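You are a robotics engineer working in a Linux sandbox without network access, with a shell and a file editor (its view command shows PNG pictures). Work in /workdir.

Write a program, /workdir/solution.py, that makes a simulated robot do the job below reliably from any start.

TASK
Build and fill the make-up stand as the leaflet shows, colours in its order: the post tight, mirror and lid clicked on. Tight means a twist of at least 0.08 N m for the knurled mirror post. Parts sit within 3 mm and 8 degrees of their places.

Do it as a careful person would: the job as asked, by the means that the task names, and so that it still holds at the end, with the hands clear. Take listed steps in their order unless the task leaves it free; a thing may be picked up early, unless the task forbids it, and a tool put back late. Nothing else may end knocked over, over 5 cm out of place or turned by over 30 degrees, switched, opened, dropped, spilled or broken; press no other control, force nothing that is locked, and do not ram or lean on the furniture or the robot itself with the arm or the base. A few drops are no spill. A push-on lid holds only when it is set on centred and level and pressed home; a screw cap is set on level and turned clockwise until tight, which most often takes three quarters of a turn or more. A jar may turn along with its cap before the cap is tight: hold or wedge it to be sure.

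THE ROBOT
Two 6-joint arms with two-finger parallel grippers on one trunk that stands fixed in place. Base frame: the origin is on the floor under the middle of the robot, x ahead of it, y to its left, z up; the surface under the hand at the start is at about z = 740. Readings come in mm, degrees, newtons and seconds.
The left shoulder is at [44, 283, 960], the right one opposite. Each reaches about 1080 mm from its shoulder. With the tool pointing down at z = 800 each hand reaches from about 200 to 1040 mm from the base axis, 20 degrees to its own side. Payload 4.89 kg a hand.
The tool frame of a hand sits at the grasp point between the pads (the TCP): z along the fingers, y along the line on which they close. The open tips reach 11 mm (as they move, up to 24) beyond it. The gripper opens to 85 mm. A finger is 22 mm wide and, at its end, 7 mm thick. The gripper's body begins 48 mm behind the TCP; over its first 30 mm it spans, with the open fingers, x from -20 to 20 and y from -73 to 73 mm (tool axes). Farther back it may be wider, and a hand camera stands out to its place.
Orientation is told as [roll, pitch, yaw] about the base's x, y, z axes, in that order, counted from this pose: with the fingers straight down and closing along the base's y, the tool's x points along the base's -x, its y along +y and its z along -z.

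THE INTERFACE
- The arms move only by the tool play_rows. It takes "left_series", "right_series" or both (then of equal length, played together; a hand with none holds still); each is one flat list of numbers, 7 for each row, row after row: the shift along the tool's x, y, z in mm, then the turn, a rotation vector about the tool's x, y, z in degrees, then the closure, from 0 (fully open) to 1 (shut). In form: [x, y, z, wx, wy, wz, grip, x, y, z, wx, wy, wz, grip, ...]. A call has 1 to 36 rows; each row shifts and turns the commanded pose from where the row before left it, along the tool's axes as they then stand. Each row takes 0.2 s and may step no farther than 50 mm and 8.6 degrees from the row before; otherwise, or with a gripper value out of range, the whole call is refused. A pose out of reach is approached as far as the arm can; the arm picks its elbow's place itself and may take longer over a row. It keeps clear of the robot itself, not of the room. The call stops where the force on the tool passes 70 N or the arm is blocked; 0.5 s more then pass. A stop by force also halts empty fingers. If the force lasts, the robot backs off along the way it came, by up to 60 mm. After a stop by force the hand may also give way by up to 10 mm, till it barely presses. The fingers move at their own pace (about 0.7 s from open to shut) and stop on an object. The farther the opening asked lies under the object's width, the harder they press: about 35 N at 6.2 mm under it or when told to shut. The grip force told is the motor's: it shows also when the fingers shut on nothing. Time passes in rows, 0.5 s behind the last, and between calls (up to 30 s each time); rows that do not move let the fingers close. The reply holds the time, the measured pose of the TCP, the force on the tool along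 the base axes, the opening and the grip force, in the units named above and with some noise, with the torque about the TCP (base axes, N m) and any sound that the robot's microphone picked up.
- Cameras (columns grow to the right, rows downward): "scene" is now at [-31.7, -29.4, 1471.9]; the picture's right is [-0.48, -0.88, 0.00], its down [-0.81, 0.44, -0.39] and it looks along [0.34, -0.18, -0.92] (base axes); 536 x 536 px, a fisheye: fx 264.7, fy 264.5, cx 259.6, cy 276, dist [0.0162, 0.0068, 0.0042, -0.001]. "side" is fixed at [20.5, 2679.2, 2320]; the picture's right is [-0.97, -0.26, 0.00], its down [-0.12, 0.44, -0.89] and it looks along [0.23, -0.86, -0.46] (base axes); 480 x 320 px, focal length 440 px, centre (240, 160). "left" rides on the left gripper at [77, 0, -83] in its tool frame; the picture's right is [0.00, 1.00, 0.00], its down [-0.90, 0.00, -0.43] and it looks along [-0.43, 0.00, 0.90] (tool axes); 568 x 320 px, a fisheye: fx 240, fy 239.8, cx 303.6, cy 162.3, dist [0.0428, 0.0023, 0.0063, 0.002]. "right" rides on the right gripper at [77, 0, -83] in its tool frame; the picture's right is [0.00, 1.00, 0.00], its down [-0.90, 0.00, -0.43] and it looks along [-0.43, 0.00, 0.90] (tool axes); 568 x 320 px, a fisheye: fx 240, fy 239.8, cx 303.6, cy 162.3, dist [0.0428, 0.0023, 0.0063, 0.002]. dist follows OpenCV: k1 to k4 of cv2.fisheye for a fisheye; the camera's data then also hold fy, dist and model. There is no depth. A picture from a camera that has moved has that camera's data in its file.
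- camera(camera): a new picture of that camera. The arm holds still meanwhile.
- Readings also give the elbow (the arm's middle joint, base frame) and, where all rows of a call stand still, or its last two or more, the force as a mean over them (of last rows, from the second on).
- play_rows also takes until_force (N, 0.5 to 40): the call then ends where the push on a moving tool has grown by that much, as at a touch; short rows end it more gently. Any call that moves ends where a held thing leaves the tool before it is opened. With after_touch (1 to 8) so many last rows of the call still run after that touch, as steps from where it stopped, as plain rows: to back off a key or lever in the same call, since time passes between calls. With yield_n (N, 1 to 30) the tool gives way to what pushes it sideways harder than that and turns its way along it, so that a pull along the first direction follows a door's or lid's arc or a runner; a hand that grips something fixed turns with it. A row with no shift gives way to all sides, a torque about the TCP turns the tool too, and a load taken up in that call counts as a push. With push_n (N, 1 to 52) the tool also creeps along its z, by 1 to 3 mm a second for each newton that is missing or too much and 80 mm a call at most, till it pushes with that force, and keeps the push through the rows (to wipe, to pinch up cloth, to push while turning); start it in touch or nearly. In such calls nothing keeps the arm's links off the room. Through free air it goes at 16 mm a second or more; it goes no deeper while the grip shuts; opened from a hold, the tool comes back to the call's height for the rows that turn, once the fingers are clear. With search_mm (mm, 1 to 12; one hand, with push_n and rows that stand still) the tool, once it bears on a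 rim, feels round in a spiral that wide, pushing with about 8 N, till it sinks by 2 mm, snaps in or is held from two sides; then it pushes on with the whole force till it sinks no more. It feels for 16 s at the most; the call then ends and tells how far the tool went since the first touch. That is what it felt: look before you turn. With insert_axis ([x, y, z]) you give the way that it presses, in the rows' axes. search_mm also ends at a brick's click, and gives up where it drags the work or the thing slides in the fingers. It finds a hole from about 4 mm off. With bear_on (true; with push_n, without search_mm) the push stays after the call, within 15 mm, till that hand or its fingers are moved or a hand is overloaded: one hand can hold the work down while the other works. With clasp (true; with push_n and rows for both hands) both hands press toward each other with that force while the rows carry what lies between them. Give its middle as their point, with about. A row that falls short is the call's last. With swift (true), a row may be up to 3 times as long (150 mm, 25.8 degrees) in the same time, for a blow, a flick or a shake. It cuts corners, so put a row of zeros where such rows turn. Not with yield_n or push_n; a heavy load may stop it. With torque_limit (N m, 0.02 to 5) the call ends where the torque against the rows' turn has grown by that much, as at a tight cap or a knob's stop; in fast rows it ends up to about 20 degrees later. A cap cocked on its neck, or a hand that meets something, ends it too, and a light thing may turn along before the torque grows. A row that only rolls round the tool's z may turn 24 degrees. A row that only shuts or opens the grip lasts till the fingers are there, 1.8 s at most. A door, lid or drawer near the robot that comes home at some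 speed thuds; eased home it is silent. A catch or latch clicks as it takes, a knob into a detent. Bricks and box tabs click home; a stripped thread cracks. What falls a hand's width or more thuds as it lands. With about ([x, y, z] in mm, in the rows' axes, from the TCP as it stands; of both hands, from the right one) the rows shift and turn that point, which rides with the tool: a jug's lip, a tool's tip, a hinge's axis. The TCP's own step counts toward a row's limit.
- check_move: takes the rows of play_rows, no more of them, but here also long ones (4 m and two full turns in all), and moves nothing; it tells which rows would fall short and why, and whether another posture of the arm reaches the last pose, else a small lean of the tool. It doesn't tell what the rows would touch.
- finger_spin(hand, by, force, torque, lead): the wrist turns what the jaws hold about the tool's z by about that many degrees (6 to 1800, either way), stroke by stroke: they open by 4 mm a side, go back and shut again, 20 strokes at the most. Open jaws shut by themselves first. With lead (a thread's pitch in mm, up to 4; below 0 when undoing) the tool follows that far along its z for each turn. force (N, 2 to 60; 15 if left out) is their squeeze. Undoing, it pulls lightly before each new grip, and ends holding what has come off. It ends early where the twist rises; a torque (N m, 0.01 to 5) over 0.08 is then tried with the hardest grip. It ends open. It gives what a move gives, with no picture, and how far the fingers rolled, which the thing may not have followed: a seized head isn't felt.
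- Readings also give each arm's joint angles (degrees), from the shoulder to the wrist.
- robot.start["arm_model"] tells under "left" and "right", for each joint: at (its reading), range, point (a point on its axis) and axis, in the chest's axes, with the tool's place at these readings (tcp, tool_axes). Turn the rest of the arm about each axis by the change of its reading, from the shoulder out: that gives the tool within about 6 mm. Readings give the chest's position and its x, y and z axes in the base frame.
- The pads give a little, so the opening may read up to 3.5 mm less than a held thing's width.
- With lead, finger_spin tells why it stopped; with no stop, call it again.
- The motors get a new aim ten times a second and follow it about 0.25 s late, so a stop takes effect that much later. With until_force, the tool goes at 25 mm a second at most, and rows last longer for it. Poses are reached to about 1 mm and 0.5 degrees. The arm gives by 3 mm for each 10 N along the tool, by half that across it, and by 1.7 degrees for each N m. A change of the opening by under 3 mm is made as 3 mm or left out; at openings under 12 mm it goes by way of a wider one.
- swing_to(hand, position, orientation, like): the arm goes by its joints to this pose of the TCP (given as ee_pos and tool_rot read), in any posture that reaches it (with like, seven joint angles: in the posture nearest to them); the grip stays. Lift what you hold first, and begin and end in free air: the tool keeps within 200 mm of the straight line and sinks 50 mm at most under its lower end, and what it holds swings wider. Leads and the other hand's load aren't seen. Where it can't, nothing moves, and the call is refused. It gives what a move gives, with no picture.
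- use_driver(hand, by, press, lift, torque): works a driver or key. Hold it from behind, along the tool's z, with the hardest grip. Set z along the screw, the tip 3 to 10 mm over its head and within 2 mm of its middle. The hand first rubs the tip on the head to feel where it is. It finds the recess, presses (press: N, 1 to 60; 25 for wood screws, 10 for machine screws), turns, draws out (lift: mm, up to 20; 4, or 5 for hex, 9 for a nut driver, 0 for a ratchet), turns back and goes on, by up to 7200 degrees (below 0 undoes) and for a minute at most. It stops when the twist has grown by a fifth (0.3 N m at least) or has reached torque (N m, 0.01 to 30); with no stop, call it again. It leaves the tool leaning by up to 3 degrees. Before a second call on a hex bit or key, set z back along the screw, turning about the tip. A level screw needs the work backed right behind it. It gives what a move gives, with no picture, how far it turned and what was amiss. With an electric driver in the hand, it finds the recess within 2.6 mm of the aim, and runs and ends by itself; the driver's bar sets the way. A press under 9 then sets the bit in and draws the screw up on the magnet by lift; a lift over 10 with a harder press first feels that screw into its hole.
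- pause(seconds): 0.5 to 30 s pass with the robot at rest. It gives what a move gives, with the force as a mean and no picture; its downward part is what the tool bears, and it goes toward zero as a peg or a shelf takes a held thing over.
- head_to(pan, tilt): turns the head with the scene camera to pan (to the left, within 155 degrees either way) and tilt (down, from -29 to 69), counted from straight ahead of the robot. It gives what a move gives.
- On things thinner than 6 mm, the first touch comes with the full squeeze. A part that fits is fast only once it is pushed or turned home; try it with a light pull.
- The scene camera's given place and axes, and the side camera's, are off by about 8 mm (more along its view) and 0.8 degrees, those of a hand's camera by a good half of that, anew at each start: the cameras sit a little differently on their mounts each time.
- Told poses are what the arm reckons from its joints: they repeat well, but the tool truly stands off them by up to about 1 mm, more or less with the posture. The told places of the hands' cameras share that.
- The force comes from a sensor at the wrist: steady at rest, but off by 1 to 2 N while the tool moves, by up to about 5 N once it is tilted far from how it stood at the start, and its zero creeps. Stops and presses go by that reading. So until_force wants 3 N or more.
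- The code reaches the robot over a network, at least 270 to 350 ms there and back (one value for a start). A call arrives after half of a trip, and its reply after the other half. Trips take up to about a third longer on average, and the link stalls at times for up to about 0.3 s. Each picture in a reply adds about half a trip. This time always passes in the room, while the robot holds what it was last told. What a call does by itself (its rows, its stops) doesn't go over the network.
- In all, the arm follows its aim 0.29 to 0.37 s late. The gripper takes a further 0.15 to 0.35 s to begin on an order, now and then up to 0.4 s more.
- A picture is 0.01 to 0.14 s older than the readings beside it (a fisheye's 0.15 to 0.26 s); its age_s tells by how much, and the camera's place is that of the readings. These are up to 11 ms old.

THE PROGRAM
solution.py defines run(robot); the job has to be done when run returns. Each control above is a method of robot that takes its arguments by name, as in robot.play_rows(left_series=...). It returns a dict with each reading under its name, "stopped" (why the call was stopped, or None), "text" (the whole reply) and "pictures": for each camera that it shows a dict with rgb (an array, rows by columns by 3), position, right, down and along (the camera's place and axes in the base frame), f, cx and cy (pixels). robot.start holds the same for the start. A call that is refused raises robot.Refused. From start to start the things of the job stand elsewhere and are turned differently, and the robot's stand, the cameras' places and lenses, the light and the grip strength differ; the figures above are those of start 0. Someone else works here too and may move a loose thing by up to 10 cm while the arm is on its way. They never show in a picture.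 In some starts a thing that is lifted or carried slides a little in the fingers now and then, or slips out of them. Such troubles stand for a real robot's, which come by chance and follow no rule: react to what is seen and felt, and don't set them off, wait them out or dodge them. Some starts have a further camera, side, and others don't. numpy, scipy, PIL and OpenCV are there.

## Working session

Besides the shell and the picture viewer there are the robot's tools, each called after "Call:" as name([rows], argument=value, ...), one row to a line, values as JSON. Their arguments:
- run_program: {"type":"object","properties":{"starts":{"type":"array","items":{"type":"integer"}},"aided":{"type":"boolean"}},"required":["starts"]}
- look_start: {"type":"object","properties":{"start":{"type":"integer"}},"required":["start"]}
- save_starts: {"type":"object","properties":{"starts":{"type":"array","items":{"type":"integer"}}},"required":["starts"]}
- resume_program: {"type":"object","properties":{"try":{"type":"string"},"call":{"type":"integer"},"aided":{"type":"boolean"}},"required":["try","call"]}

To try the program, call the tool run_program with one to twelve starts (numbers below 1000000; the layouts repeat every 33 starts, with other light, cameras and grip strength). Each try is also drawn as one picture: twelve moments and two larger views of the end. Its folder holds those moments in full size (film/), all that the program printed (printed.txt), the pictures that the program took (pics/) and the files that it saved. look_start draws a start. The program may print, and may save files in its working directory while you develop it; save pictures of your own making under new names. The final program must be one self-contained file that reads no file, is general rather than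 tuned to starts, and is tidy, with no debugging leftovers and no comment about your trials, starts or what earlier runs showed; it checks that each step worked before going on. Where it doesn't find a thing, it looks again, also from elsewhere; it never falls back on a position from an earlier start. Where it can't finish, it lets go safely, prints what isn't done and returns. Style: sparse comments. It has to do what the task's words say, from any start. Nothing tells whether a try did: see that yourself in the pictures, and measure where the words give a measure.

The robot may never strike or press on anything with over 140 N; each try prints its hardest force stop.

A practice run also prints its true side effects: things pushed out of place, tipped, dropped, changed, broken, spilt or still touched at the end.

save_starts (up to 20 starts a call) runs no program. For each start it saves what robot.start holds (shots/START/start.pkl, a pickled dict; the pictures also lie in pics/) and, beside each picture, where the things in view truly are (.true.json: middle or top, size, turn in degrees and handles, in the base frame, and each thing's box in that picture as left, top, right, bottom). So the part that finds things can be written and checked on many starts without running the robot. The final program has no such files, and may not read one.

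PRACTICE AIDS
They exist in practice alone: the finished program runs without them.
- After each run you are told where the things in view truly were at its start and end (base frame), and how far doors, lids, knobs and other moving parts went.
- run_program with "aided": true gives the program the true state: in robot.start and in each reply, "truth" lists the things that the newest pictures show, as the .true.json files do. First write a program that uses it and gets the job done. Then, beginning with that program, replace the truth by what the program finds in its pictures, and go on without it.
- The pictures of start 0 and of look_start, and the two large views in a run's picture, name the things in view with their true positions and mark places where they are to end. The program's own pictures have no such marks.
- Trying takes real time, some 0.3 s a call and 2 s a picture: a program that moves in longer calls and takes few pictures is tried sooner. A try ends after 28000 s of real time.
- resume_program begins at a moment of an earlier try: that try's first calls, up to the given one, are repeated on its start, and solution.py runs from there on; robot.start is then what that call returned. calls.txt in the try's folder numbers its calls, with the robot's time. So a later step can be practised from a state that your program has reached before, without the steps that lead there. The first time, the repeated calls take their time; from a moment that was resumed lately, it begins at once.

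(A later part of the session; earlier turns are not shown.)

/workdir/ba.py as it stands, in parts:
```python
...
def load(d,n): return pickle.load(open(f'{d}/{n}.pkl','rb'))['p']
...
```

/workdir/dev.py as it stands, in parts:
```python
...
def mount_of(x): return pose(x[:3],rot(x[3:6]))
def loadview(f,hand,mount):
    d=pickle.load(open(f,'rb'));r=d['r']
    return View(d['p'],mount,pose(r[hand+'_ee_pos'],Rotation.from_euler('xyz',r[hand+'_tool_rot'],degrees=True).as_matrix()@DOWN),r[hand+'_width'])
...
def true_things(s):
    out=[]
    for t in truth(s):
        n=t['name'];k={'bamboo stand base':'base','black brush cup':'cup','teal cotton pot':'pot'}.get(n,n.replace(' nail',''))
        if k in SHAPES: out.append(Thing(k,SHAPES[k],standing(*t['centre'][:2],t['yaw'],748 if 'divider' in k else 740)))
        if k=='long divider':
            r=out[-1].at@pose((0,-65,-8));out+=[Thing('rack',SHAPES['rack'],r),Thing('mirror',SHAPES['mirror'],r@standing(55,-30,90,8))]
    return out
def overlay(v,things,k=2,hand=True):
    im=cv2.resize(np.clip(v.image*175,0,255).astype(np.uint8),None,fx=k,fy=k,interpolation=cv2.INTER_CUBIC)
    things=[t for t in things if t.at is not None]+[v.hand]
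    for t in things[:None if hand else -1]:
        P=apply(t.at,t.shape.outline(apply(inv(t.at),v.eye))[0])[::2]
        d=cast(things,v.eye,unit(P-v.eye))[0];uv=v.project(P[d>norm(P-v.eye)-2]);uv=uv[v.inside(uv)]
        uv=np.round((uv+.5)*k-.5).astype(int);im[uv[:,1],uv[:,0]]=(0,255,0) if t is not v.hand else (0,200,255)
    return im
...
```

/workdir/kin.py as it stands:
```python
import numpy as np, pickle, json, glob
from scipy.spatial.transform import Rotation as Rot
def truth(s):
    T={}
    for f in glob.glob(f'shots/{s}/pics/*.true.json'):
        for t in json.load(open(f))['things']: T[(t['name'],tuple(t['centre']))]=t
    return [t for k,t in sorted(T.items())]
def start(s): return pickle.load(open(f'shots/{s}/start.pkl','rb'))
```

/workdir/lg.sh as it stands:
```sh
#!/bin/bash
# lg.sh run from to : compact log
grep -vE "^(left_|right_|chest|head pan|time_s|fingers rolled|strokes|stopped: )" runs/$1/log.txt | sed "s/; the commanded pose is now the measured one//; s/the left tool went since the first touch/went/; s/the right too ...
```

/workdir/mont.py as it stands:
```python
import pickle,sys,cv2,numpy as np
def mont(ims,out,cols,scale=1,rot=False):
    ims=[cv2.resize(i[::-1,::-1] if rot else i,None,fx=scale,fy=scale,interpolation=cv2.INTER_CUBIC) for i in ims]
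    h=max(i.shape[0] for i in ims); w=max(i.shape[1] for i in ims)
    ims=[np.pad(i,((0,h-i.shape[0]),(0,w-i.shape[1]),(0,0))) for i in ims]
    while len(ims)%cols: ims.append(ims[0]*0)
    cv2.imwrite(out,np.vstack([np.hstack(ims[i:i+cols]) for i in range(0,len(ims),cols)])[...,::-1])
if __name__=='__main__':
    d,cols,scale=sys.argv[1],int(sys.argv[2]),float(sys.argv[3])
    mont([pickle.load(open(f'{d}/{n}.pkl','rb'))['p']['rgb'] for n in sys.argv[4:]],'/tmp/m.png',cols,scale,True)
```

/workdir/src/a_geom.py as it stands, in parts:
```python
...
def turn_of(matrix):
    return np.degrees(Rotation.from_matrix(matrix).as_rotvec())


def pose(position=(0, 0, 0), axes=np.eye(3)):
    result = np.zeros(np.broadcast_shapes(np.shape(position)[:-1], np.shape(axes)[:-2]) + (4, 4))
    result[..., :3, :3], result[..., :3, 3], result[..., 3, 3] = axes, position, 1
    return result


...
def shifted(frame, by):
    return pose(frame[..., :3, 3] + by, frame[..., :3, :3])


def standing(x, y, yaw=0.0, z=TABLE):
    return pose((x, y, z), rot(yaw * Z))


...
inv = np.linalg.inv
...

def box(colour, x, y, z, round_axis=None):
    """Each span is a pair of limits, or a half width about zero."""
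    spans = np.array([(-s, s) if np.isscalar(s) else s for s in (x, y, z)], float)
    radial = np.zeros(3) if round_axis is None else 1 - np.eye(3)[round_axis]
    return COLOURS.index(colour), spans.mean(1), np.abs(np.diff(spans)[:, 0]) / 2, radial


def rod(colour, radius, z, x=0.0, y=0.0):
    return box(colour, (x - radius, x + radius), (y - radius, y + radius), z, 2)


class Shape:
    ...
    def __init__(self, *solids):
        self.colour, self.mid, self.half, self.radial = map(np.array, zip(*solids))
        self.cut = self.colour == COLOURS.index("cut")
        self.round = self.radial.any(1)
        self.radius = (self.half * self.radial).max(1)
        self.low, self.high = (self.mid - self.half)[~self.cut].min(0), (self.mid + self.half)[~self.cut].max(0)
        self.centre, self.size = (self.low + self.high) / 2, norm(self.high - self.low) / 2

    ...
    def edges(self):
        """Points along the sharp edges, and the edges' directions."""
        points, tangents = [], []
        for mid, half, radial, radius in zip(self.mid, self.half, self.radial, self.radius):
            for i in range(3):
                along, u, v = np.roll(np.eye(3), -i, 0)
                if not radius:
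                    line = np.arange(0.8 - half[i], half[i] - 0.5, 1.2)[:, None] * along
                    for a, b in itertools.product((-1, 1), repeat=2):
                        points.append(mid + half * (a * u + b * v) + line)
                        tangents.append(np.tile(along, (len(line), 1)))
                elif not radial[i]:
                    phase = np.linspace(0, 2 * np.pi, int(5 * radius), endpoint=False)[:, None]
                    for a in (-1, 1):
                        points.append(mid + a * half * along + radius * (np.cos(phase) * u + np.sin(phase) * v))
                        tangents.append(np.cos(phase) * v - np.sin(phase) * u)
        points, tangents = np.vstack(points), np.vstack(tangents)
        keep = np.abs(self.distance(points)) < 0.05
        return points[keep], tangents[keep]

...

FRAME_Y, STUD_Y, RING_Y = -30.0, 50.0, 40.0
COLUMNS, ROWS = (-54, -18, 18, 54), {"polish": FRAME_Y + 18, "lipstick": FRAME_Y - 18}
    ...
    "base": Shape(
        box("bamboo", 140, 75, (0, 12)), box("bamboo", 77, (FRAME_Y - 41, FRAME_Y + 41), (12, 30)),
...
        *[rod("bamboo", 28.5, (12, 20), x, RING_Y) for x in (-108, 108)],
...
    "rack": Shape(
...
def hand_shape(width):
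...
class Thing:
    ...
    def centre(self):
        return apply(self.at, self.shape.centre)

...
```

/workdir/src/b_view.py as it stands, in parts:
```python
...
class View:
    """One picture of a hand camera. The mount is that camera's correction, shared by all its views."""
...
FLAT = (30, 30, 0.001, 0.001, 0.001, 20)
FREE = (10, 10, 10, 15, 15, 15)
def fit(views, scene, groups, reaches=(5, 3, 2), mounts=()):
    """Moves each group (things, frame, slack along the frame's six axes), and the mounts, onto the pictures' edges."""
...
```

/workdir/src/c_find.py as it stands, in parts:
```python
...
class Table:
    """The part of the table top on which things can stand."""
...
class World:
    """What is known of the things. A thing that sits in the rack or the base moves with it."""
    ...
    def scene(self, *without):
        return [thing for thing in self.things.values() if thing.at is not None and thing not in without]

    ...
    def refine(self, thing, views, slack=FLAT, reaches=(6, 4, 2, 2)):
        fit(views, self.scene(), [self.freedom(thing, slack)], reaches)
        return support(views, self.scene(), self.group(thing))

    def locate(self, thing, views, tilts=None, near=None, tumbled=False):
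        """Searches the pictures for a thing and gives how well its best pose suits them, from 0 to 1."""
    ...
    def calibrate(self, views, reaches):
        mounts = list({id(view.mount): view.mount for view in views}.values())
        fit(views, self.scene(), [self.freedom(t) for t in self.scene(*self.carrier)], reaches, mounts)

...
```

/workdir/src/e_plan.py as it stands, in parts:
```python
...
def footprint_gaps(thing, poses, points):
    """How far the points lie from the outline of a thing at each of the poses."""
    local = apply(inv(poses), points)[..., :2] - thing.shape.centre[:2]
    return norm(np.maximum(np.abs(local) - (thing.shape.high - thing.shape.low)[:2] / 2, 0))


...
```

```bash
cd /workdir; cat dims.py; python - <<'EOF'
from dev import *
x=np.load('cal20.npy');print(x, np.load('cal20r.npy'))
import pickle
for f in sorted(glob.glob('runs/004_start20/base*.pkl')):
    d=pickle.load(open(f,'rb'));r=d['r'];print(f[-10:],r['left_ee_pos'],r['left_tool_rot'],r['left_width'])
EOF
```

```text
from dev import *
def residual_table(V,T,t,reach=2):
    """mean offset (mm, along the model's outward direction) per model edge"""
    rows={}
    for v in V:
        P,a,u,c=match_edges(v,t,T,reach);r=((u-v.project(P))*a).sum(1)
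        J=((v.project(P[:,None]+.1*t.at[:3,:3].T)-v.project(P)[:,None])*a[:,None]).sum(-1)/.1
        Q=apply(inv(t.at),P);g=np.abs(t.shape.gaps(Q))
        for q,j,ri,ci,gi in zip(Q,J,r,c,g):
            if ci<.6: continue
            i=len(gi)-1-np.argmax(gi[::-1]<.06);l=q-t.shape.mid[i];on=np.abs(np.abs(l)-t.shape.half[i])<.02
            if t.shape.round[i]:
                d=unit(l*t.shape.radial[i]);ax=1-t.shape.radial[i];e=on@ax
                rows.setdefault((i,'rim%.0f'%(q@ax) if e else 'flank'),[]).append((j@d,j@ax*e,ri,j[0],j[1]))
            else:
                k=np.flatnonzero(on)
                if len(k)==2: rows.setdefault((i,' '.join('xyz'[m]+'%.1f'%q[m] for m in k)),[]).append((j[k[0]],j[k[1]],ri,0,0))
    for k in sorted(rows):
        A=np.array(rows[k])
        if len(A)<40: continue
        w=np.ones(len(A))
        for _ in range(8):
            B=A[:,[0,1,3,4]];x=np.linalg.solve((B.T*w)@B+np.eye(4)*3,(B.T*w)@A[:,2]);e=A[:,2]-B@x;w=1/(1+(e/.5)**2)
        print(*k,len(A),x,'med',np.median(abs(A[:,2])).round(2),np.median(abs(e)).round(2))
if __name__=='__main__':
    m=mount_of(np.load('cal20.npy'));print(np.load('cal20.npy'))
    T=true_things(20);T[0].at=standing(781,77,-94)
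    V=[loadview(f'runs/004_start20/base{i}.pkl','left',m) for i in (1,2,3,4,5,6,7,8,9,10,12,14,15,16,17)]
    fit(V,T,[([T[0]],pose(T[0].centre),FLAT)],(7,5,3,2,2,2),[m]);print(m[:3,3],turn_of(m[:3,:3]),T[0].at[:3,3],yaw_of(T[0].at),support(V,T,T[:1]))
    b=T[0].at.copy()
    for v in V:
        T[0].at=b.copy();fit([v],T,[([T[0]],pose(T[0].centre),FLAT)],(3,2,2));print(v.eye.round(),(T[0].at-b)[:2,3],round(yaw_of(T[0].at)-yaw_of(b),2),round(support([v],T,T[:1]),2),end=' | ')
    T[0].at=b;print();residual_table(V,T,T[0])
[-0.39  4.58  7.27 -0.12  0.26 -0.12  0.28] [ 3.44 -0.28 -6.6  -0.18  0.01  0.07  0.  ]
/base0.pkl [777.9, 123.7, 852.0] [0.3, 25.6, 0.5] 84.8
/base1.pkl [749.1, 123.9, 831.0] [0.1, 0.7, 0.0] 84.8
base10.pkl [729.1, 109.4, 914.3] [-0.2, 5.3, 44.9] 84.8
base12.pkl [821.5, 229.9, 789.8] [0.2, 20.4, 0.3] 84.8
base14.pkl [753.3, 190.1, 792.2] [0.2, 25.6, 0.4] 84.8
base15.pkl [753.5, 59.5, 792.0] [-0.3, 25.6, 0.1] 84.8
base16.pkl [720.2, 158.2, 791.7] [0.3, 25.5, 90.0] 84.8
base17.pkl [720.5, 90.4, 792.9] [0.1, 25.5, -89.7] 84.8
/base2.pkl [703.3, 124.1, 849.1] [0.0, -19.6, 0.0] 84.8
/base3.pkl [743.6, 157.8, 851.5] [-0.1, 25.3, 90.1] 84.8
/base4.pkl [743.8, 117.8, 839.5] [-0.2, -4.5, 90.3] 84.8
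/base5.pkl [728.7, 132.2, 856.0] [-0.1, 15.7, 149.9] 84.8
/base6.pkl [743.6, 89.9, 852.1] [0.0, 25.5, -90.1] 84.8
/base7.pkl [744.4, 130.7, 839.0] [0.1, -4.6, -90.1] 84.8
/base8.pkl [728.8, 114.5, 857.5] [0.1, 15.7, -150.0] 84.8
/base9.pkl [729.7, 138.7, 914.8] [-0.3, 5.5, -45.0] 84.8
```

```bash
cd /workdir; python dims.py; cat > /tmp/a.py <<'EOF'
import sys; sys.path.insert(0,'/workdir')
from dev import *
m=mount_of(np.load('cal20.npy'))
T=true_things(20);T[0].at=standing(781,77,-94)
V=[loadview(f'runs/004_start20/base{i}.pkl','left',m) for i in (1,2,3,4,5,6,7,8,9,10,12,14,15,16,17)]
fit(V,T,[([T[0]],pose(T[0].centre),FLAT)],(7,5,3,2,2,2),[m])
ims=[]
for v in (V[11],V[13]):
    ims+=[overlay(v,T[:1],3,False)[::-1,::-1][250:900,200:1500]]
mont(ims,'/tmp/m.png',1)
EOF
python /tmp/a.py
```

```text
[-0.39  4.58  7.27 -0.12  0.26 -0.12  0.28]
[-0.5   4.74  7.36] [-0.06  0.28 -0.07] [779.64  77.08 740.  ] -93.8497324085932 0.8063019038701299
[680. 123. 911.] [ 0.26 -0.16] -0.03 0.81 | [611. 124. 900.] [-0.01 -0.21] 0.04 0.71 | [743. 129. 953.] [ 0.09 -0.18] 0.0 0.84 | [744.  43. 913.] [0.16 0.35] -0.03 0.84 | [768. 110. 951.] [-0.07 -0.05] 0.05 0.79 | [742. 119. 953.] [-0.13  0.3 ] 0.02 0.88 | [743. 207. 912.] [0.01 0.12] -0.05 0.81 | [767. 138. 952.] [-0.04 -0.13] 0.02 0.77 | [ 686.  183. 1000.] [-0.04  0.07] -0.11 0.76 | [685.  66. 999.] [-0.19 -0.19] 0.08 0.83 | [783. 229. 888.] [ 0.06 -0.08] 0.07 0.78 | [724. 189. 894.] [-0.09 -0.02] -0.0 0.81 | [724.  60. 893.] [0.06 0.24] 0.0 0.75 | [720. 130. 893.] [-0.19  0.03] -0.05 0.85 | [719. 120. 894.] [ 0.08 -0.03] 0.01 0.83 | 
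0 x-140.0 z12.0 278 [0.1  0.25 0.   0.  ] med 0.19 0.19
0 x140.0 z12.0 135 [-0.2  0.5  0.   0. ] med 0.25 0.15
0 y-75.0 z0.0 109 [0.47 0.38 0.   0.  ] med 0.32 0.35
0 y-75.0 z12.0 501 [0.08 0.26 0.   0.  ] med 0.22 0.22
0 y75.0 z12.0 402 [-0.12  0.23  0.    0.  ] med 0.16 0.15
1 x-77.0 z30.0 185 [ 0.04 -0.39  0.    0.  ] med 0.26 0.19
1 x77.0 z30.0 83 [-0.25 -0.1   0.    0.  ] med 0.27 0.12
1 y-71.0 z30.0 354 [-0.   -0.32  0.    0.  ] med 0.25 0.2
1 y11.0 z30.0 326 [-0.06 -0.37  0.    0.  ] med 0.23 0.16
2 y-64.0 z12.0 69 [-0.24  0.01  0.    0.  ] med 0.43 0.25
7 rim20 308 [-0.11  0.34 -0.37  0.13] med 0.44 0.23
8 rim20 183 [-0.11  0.4   0.22 -0.  ] med 0.38 0.17
```

View /tmp/m.png

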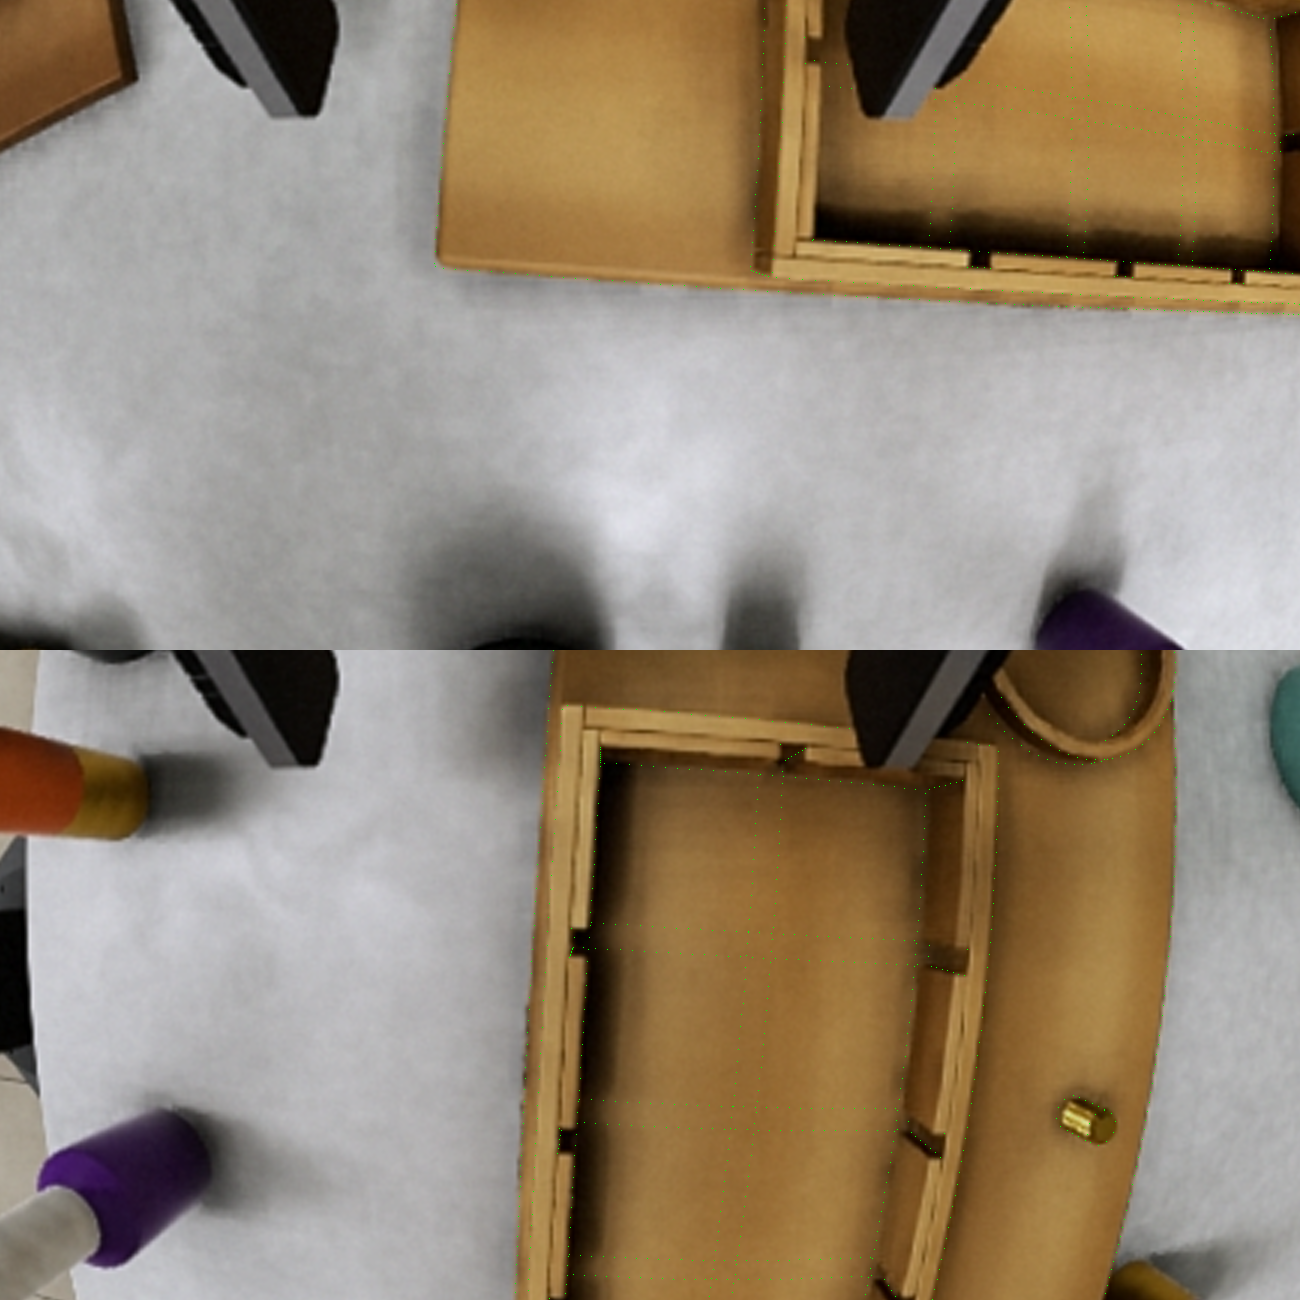

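```bash
cd /workdir; ./lg.sh 008_start12 "pick purple lipstick" "" "^ settle\|^ lifted" | cut -c1-200 | head -40; python - <<'EOF'
from kin import *
seen=set()
for t in truth(20):
    k=t['name'].split()[-1]+str(t['size'])
    if k not in seen: print({a:b for a,b in t.items() if a not in('box','handles')}); seen.add(k)
EOF
./lg.sh 008_start12 "pick first" "pick second" "xxx" | head; grep -c . runs/008_start12/calls.txt
```

```text
pick purple lipstick right 3.1 tilt 0 yaw 1 [ 654.68 -301.66 811.11]
 look 80 right 986.5 [ 654.4 -301.7 851.6]
 watch purple lipstick 0.6 [ 0.93 0.11 -0. ]
 gripped 20.9 [ 0.52 -0.54 0.11] [-0.2 0.5 -0.5]
place purple lipstick right 1.8 yaw 61 [730.88 -7.23 823. ]
 right 999.4 [730.5 -7.9 866.3] [ 0.2 0.3 -0.8] 13.6 ['the held thing left the tool']
LOST the purple lipstick slipped out of the fingers
 look 81 right 1003.9 [715.1 -7.2 929.9]
 look 82 right 1009.3 [726.8 -22.4 930.4]
 look 83 right 1017.1 [726.8 6.5 930.2]
locate purple lipstick [0.46, 0.46, 0.46, 0.45] [0.32, 0.13, 0.16, 0.23] [714. -37. 759.]
pick purple lipstick right 5.8 tilt 31 yaw -90 [715.18 -81.96 806.83]
 look 84 right 1023.3 [715.4 -82.1 852.3]
 watch purple lipstick 0.19 [ 0.81 -1.89 0. ]
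locate purple lipstick [0.54, 0.53, 0.52, 0.51] [0.05, 0.14, 0.31, 0.26] [770. -89. 750.]
TROUBLE the purple lipstick is not where it was
TROUBLE the purple lipstick can't be taken
TROUBLE the purple lipstick can't be taken
TROUBLE the purple lipstick can't be taken
TROUBLE the purple lipstick can't be taken
{'name': 'bamboo stand base', 'centre': [744.0, 124.0, 755.0], 'size': [280.0, 150.0, 30.0], 'yaw': -95.0, 'tilt': 0, 'foot_top_z': [740.0, 770.0]}
{'name': 'black brush cup', 'centre': [602.0, 205.0, 783.0], 'size': [48.0, 48.0, 85.0], 'yaw': -1.0, 'tilt': 0, 'foot_top_z': [740.0, 825.0]}
{'name': 'knurled mirror post', 'centre': [587.0, 373.0, 751.0], 'size': [32.0, 32.0, 73.0], 'yaw': 163.0, 'tilt': 98, 'foot_top_z': [726.0, 777.0]}
{'name': 'long divider', 'centre': [872.0, 430.0, 763.0], 'size': [145.0, 4.0, 30.0], 'yaw': -71.0, 'tilt': 0, 'foot_top_z': [748.0, 778.0]}
{'name': 'orange lipstick', 'centre': [603.0, 148.0, 776.0], 'size': [21.0, 21.0, 72.0], 'yaw': -104.0, 'tilt': 0, 'foot_top_z': [740.0, 812.0]}
{'name': 'orange nail polish', 'centre': [668.0, -277.0, 776.0], 'size': [28.0, 28.0, 72.0], 'yaw': -82.0, 'tilt': 0, 'foot_top_z': [740.0, 812.0]}
{'name': 'short divider', 'centre': [733.0, 425.0, 763.0], 'size': [73.0, 4.0, 30.0], 'yaw': -71.0, 'tilt': 0, 'foot_top_z': [748.0, 778.0]}
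{'name': 'teal cotton pot', 'centre': [938.0, 169.0, 768.0], 'size': [48.0, 48.0, 55.0], 'yaw': 6.0, 'tilt': 0, 'foot_top_z': [740.0, 795.0]}
pick first short divider left 3.5 tilt 0 yaw 90 [859.75 341.7 786.17]
 look 14 left 144.8 [860. 341.5 821.2]
 watch rack 0.6 [-1.21 0.08 0. ]
 gripped 4.1 [-0.22 -0.63 -0.03] [ 0.1 -0.4 0.1]
 lifted 4.1 [-0.1 -0.3 -0.6]
place first short divider left 1.7 yaw 3 [770.63 40.09 790.2 ]
 look 15 left 160.0 [770.8 40.1 834.2]
 watch base 0.6 [1.03 0.55 0. ]
 in hand 0.66 [-0.06 -0.72 -0.03] [ 0.01 -0.01 -0. ]
 look 16 left 163.8 [771.9 41.1 825.4]
447
```

```bash
cd /workdir; python - <<'EOF'
p='/workdir/src/a_geom.py';s=open(p).read()
s=s.replace('''        box("bamboo", 140, 75, (0, 12)), box("bamboo", 77, (FRAME_Y - 41, FRAME_Y + 41), (12, 30)),
        box("cut", 70, (FRAME_Y - 34, FRAME_Y + 34), (12, 70)), box("cut", 73, (FRAME_Y - 2.5, FRAME_Y + 2.5), (12, 70)),
        *[box("cut", (x - 2.5, x + 2.5), (FRAME_Y - 37, FRAME_Y + 37), (12, 70)) for x in (-36, 0, 36)],
        *[rod("bamboo", 28.5, (12, 20), x, RING_Y) for x in (-108, 108)],
        *[rod("cut", 24.7, (12, 60), x, RING_Y) for x in (-108, 108)], rod("brass", 4, (12, 24), 0, STUD_Y)),''',
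'''        box("bamboo", 140, 75, (0, 12.3)), box("bamboo", 138, 73, (12, PLATE), soft=True),
        box("bamboo", 77, (FRAME_Y - 41, FRAME_Y + 41), (PLATE, 29.7)), box("cut", 70, (FRAME_Y - 34, FRAME_Y + 34), (PLATE, 70)),
        box("cut", 73, (FRAME_Y - 2.5, FRAME_Y + 2.5), (PLATE, 70)),
        *[box("cut", (x - 2.5, x + 2.5), (FRAME_Y - 37, FRAME_Y + 37), (PLATE, 70)) for x in (-36, 0, 36)],
        *[rod("bamboo", 28.5, (PLATE, 20.3), x, RING_Y) for x in (-108, 108)],
        *[rod("cut", 24.7, (PLATE, 60), x, RING_Y) for x in (-108, 108)], rod("brass", 4, (PLATE, 24), 0, STUD_Y)),''')
s=s.replace("FRAME_Y, STUD_Y, RING_Y = -30.0, 50.0, 40.0","PLATE, FRAME_Y, STUD_Y, RING_Y = 14.0, -30.0, 50.0, 40.0")
s=s.replace('''def box(colour, x, y, z, round_axis=None):
    """Each span is a pair of limits, or a half width about zero."""''','''def box(colour, x, y, z, round_axis=None, soft=False):
    """Each span is a pair of limits, or a half width about zero. Soft edges don't show in pictures."""''')
s=s.replace("np.abs(np.diff(spans)[:, 0]) / 2, radial\n","np.abs(np.diff(spans)[:, 0]) / 2, radial, soft\n")
s=s.replace("self.colour, self.mid, self.half, self.radial = map","self.colour, self.mid, self.half, self.radial, self.soft = map")
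s=s.replace("for mid, half, radial, radius in zip(self.mid, self.half, self.radial, self.radius):","for mid, half, radial, radius in itertools.compress(zip(self.mid, self.half, self.radial, self.radius), ~self.soft):")
open(p,'w').write(s)
EOF
cat >> dev.py <<'EOF'
def looks(run):
    L=[]
    with open(f'/workdir/runs/{run}/looks.pkl','rb') as f:
        while 1:
            try: L.append(pickle.load(f))
            except EOFError: return L
def view_of(d,mount=None):
    v=View.__new__(View);v.told=d['told'];v.mount=d['mount'].copy() if mount is None else mount;v.focal,v.middle,v.dist=d['lens'];v.hand=Thing('hand',hand_shape(round(d['width'])),d['tool']);v.raw=cv2.imdecode(d['jpg'],1);v.limit=np.array(v.raw.shape[1::-1])-1;return v
def world_of(d,front=567):
    W=World();W.carrier={}
    for n,a in d['things'].items(): W.things[n].at=a
    for t in W.scene():
        for c in (W.base,W.rack):
            if t not in (W.base,W.rack) and c.at is not None and footprint_gaps(c,c.at,t.centre[None])[0]==0: W.carrier[t]=c
    W.table=Table.__new__(Table);W.table.front,W.table.left,W.table.right=front,650,-650
    return W
def flip(im): return im[::-1,::-1]
EOF
cat > /tmp/a.py <<'EOF'
import sys; sys.path.insert(0,'/workdir')
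from dev import *
ims=[]
for run,ids,n,at in (('008_start20',(35,36,37),'cup',standing(794,230,0,754)),('008_start12',(81,82,83),'purple lipstick',standing(716,-67,0,754))):
    L=looks(run);W=world_of(L[ids[0]]);V=[view_of(L[i]) for i in ids];t=W.things[n]
    for th in W.scene(W.base):
        if W.carrier.get(th) is W.base: th.at=shifted(th.at,2*Z)
    near=t.centre
    r=W.locate(t,V,near=(near,220),tumbled=True);print(r)
    ims+=[flip(overlay(v,W.scene(),1.4,False)) for v in V]
    import dev
    print('true score',dev.SCORE(at[None],120));t.at=at;print(W.refine(t,V,FREE),t.at[:3,3],dev.SCORE(t.at[None],120))
mont([ims[i] for i in (0,3,1,4,2,5)],'/tmp/m.png',2)
EOF
python /tmp/a.py
```

```text
locate cup [0.54, 0.47, 0.47, 0.47] [0.07, 0.21, 0.1, 0.05] [793. 254. 815.]
0.20841594941549843
true score [-0.34]
0.5274715649243343 [791.32 231.73 754.16] [-0.3]
locate purple lipstick [0.53, 0.5, 0.5, 0.49] [0.3, 0.44, 0.57, 0.25] [714. -73. 753.]
0.5701995385065511
true score [0.28]
0.5877383760258449 [714.54 -66.27 755.24] [0.32]
```

View /tmp/m.png

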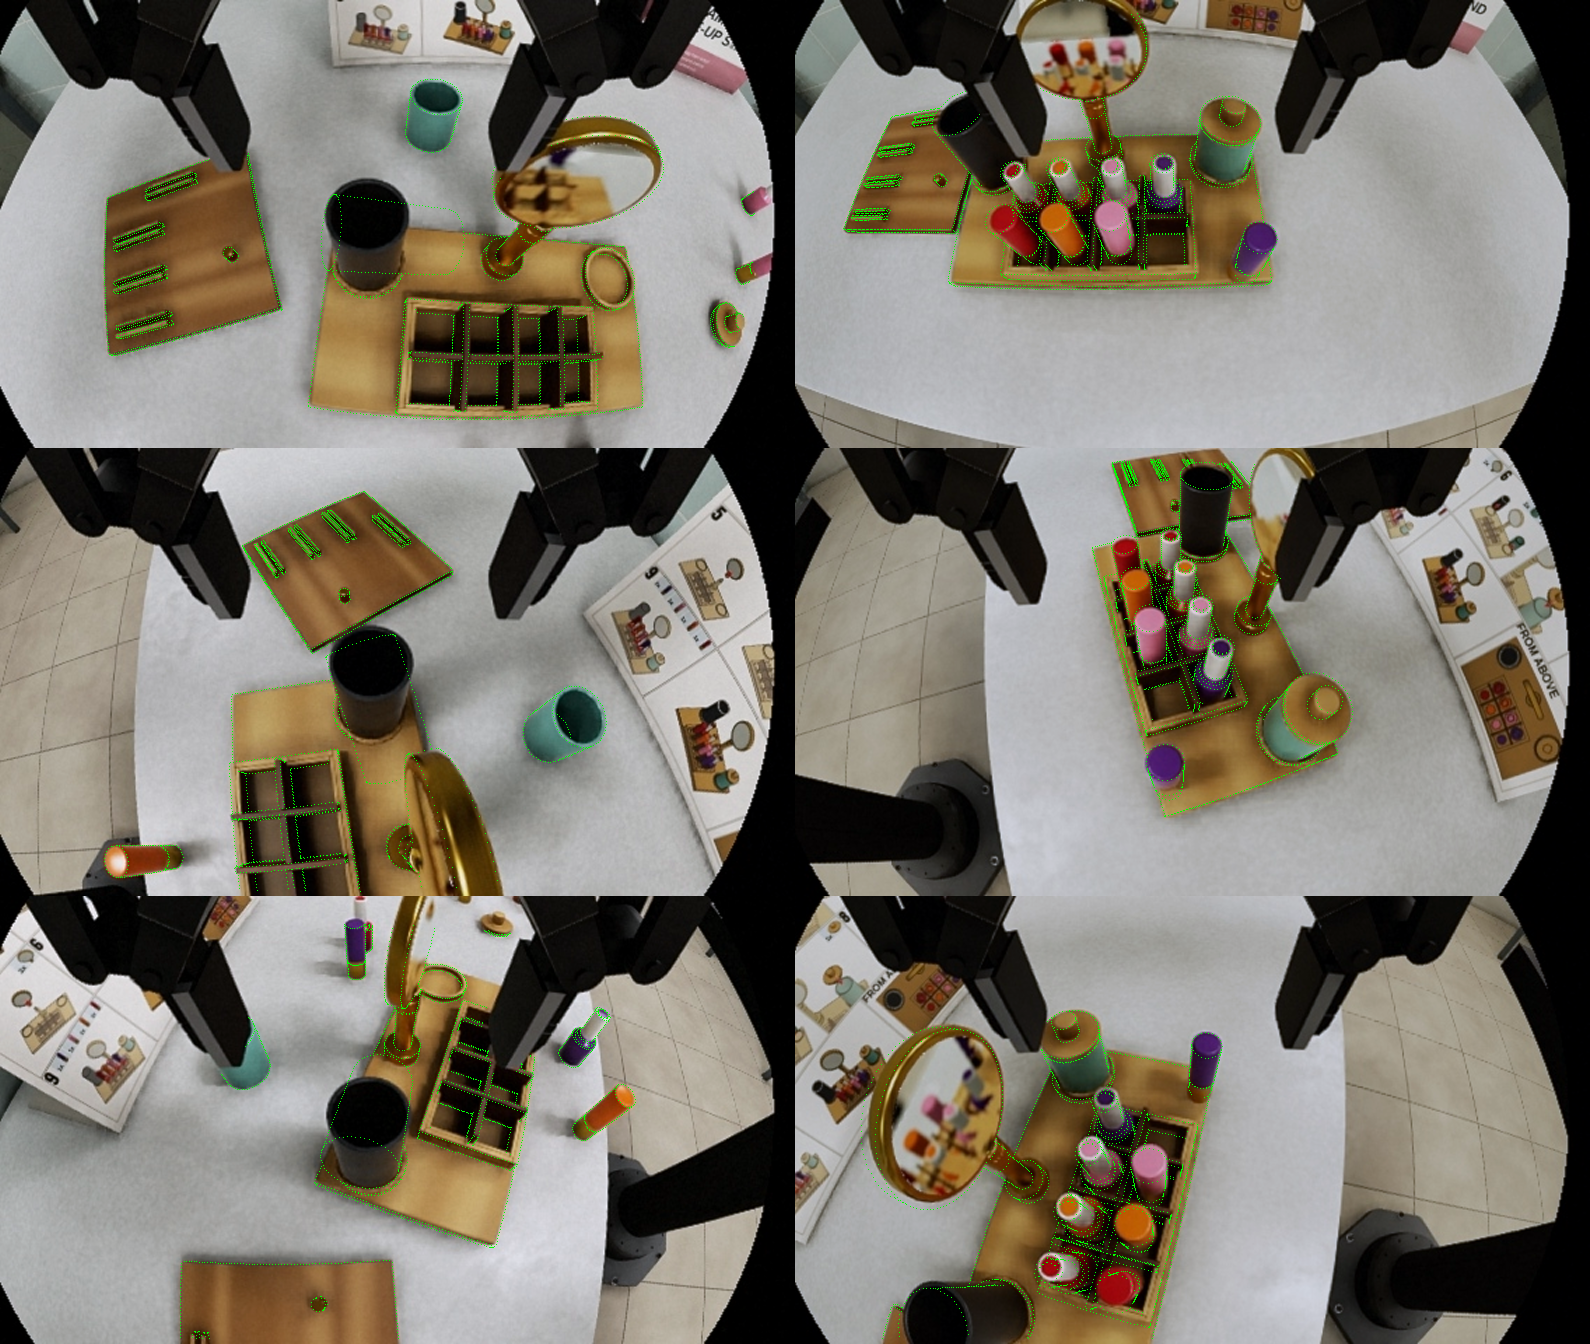

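```bash
cd /workdir; cat > /tmp/a.py <<'EOF'
import sys; sys.path.insert(0,'/workdir')
from dev import *
import dev; dev.log=lambda *a:0
def inhand(d,m,name):
    W=world_of(d);v=view_of(d,m);t=W.things[name];t.at=pose(d['tool'][:3,3]+(d['tool'][:3,:3]@((inv(d['tool'])@t.at)[:3,3]*(1,0,1))),t.at[:3,:3]);a=t.at
    W.refine(W.base,[v]);t.at=a
    fit([v],W.scene(),[([t],d['tool'],(1,3,.7,.01,.01,.01))],(5,3,2,2));return round(((t.at-a)[:3,3]@d['tool'][:3,:3])[1],2)
for run,tests in (('008_start20',[(9,'long divider'),(13,'first short divider'),(27,'post')]),('008_start31',[(9,'long divider')]),('008_start12',[(9,'long divider'),(15,'first short divider')])):
    L=looks(run)
    for side,ids in (('left',range(4)),):
        m0=L[8]['mount'].copy();print(run,'joint',m0[:3,3],turn_of(m0[:3,:3]),[inhand(L[i],m0,n) for i,n in tests])
        for extra in ([],[8]):
            m=m0.copy();W=world_of(L[8]);V=[view_of(L[i],m) for i in [*ids,*extra]]
            W.carrier={t:c for t,c in W.carrier.items() if c is W.rack}
            for _ in range(2): W.calibrate(V,(4,3,2,2))
            print('   own',m[:3,3],turn_of(m[:3,:3]),[inhand(L[i],m,n) for i,n in tests],W.base.at[:3,3])
EOF
python /tmp/a.py
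```

```text
008_start20 joint [-1.05  5.21  7.1 ] [-0.02  0.43 -0.17] [-1.24, -0.42, 0.06]
   own [-1.    4.87  6.86] [-0.07  0.4  -0.22] [-1.23, -0.42, 0.08] [743.18 123.62 740.  ]
   own [-0.99  4.19  6.95] [-0.17  0.41 -0.21] [-1.22, -0.4, 0.1] [743.17 123.65 740.  ]
008_start31 joint [-3.21  0.96 -3.56] [-0.08  0.07  0.45] [1.69]
   own [-3.24  1.13 -3.33] [-0.07  0.08  0.4 ] [1.67] [743.79  67.91 740.  ]
   own [-4.07  0.86 -2.5 ] [-0.12  0.19  0.37] [0.98] [744.19  68.06 740.  ]
008_start12 joint [-1.81 -0.06  4.41] [-0.46  0.61 -0.02] [-0.67, -0.72]
   own [-1.24  0.16  3.7 ] [-0.43  0.49 -0.09] [-0.29, -0.35] [784.04  38.57 740.  ]
   own [-1.1  -0.31  4.33] [-0.51  0.47 -0.12] [-0.2, -0.25] [784.18  38.65 740.  ]
```

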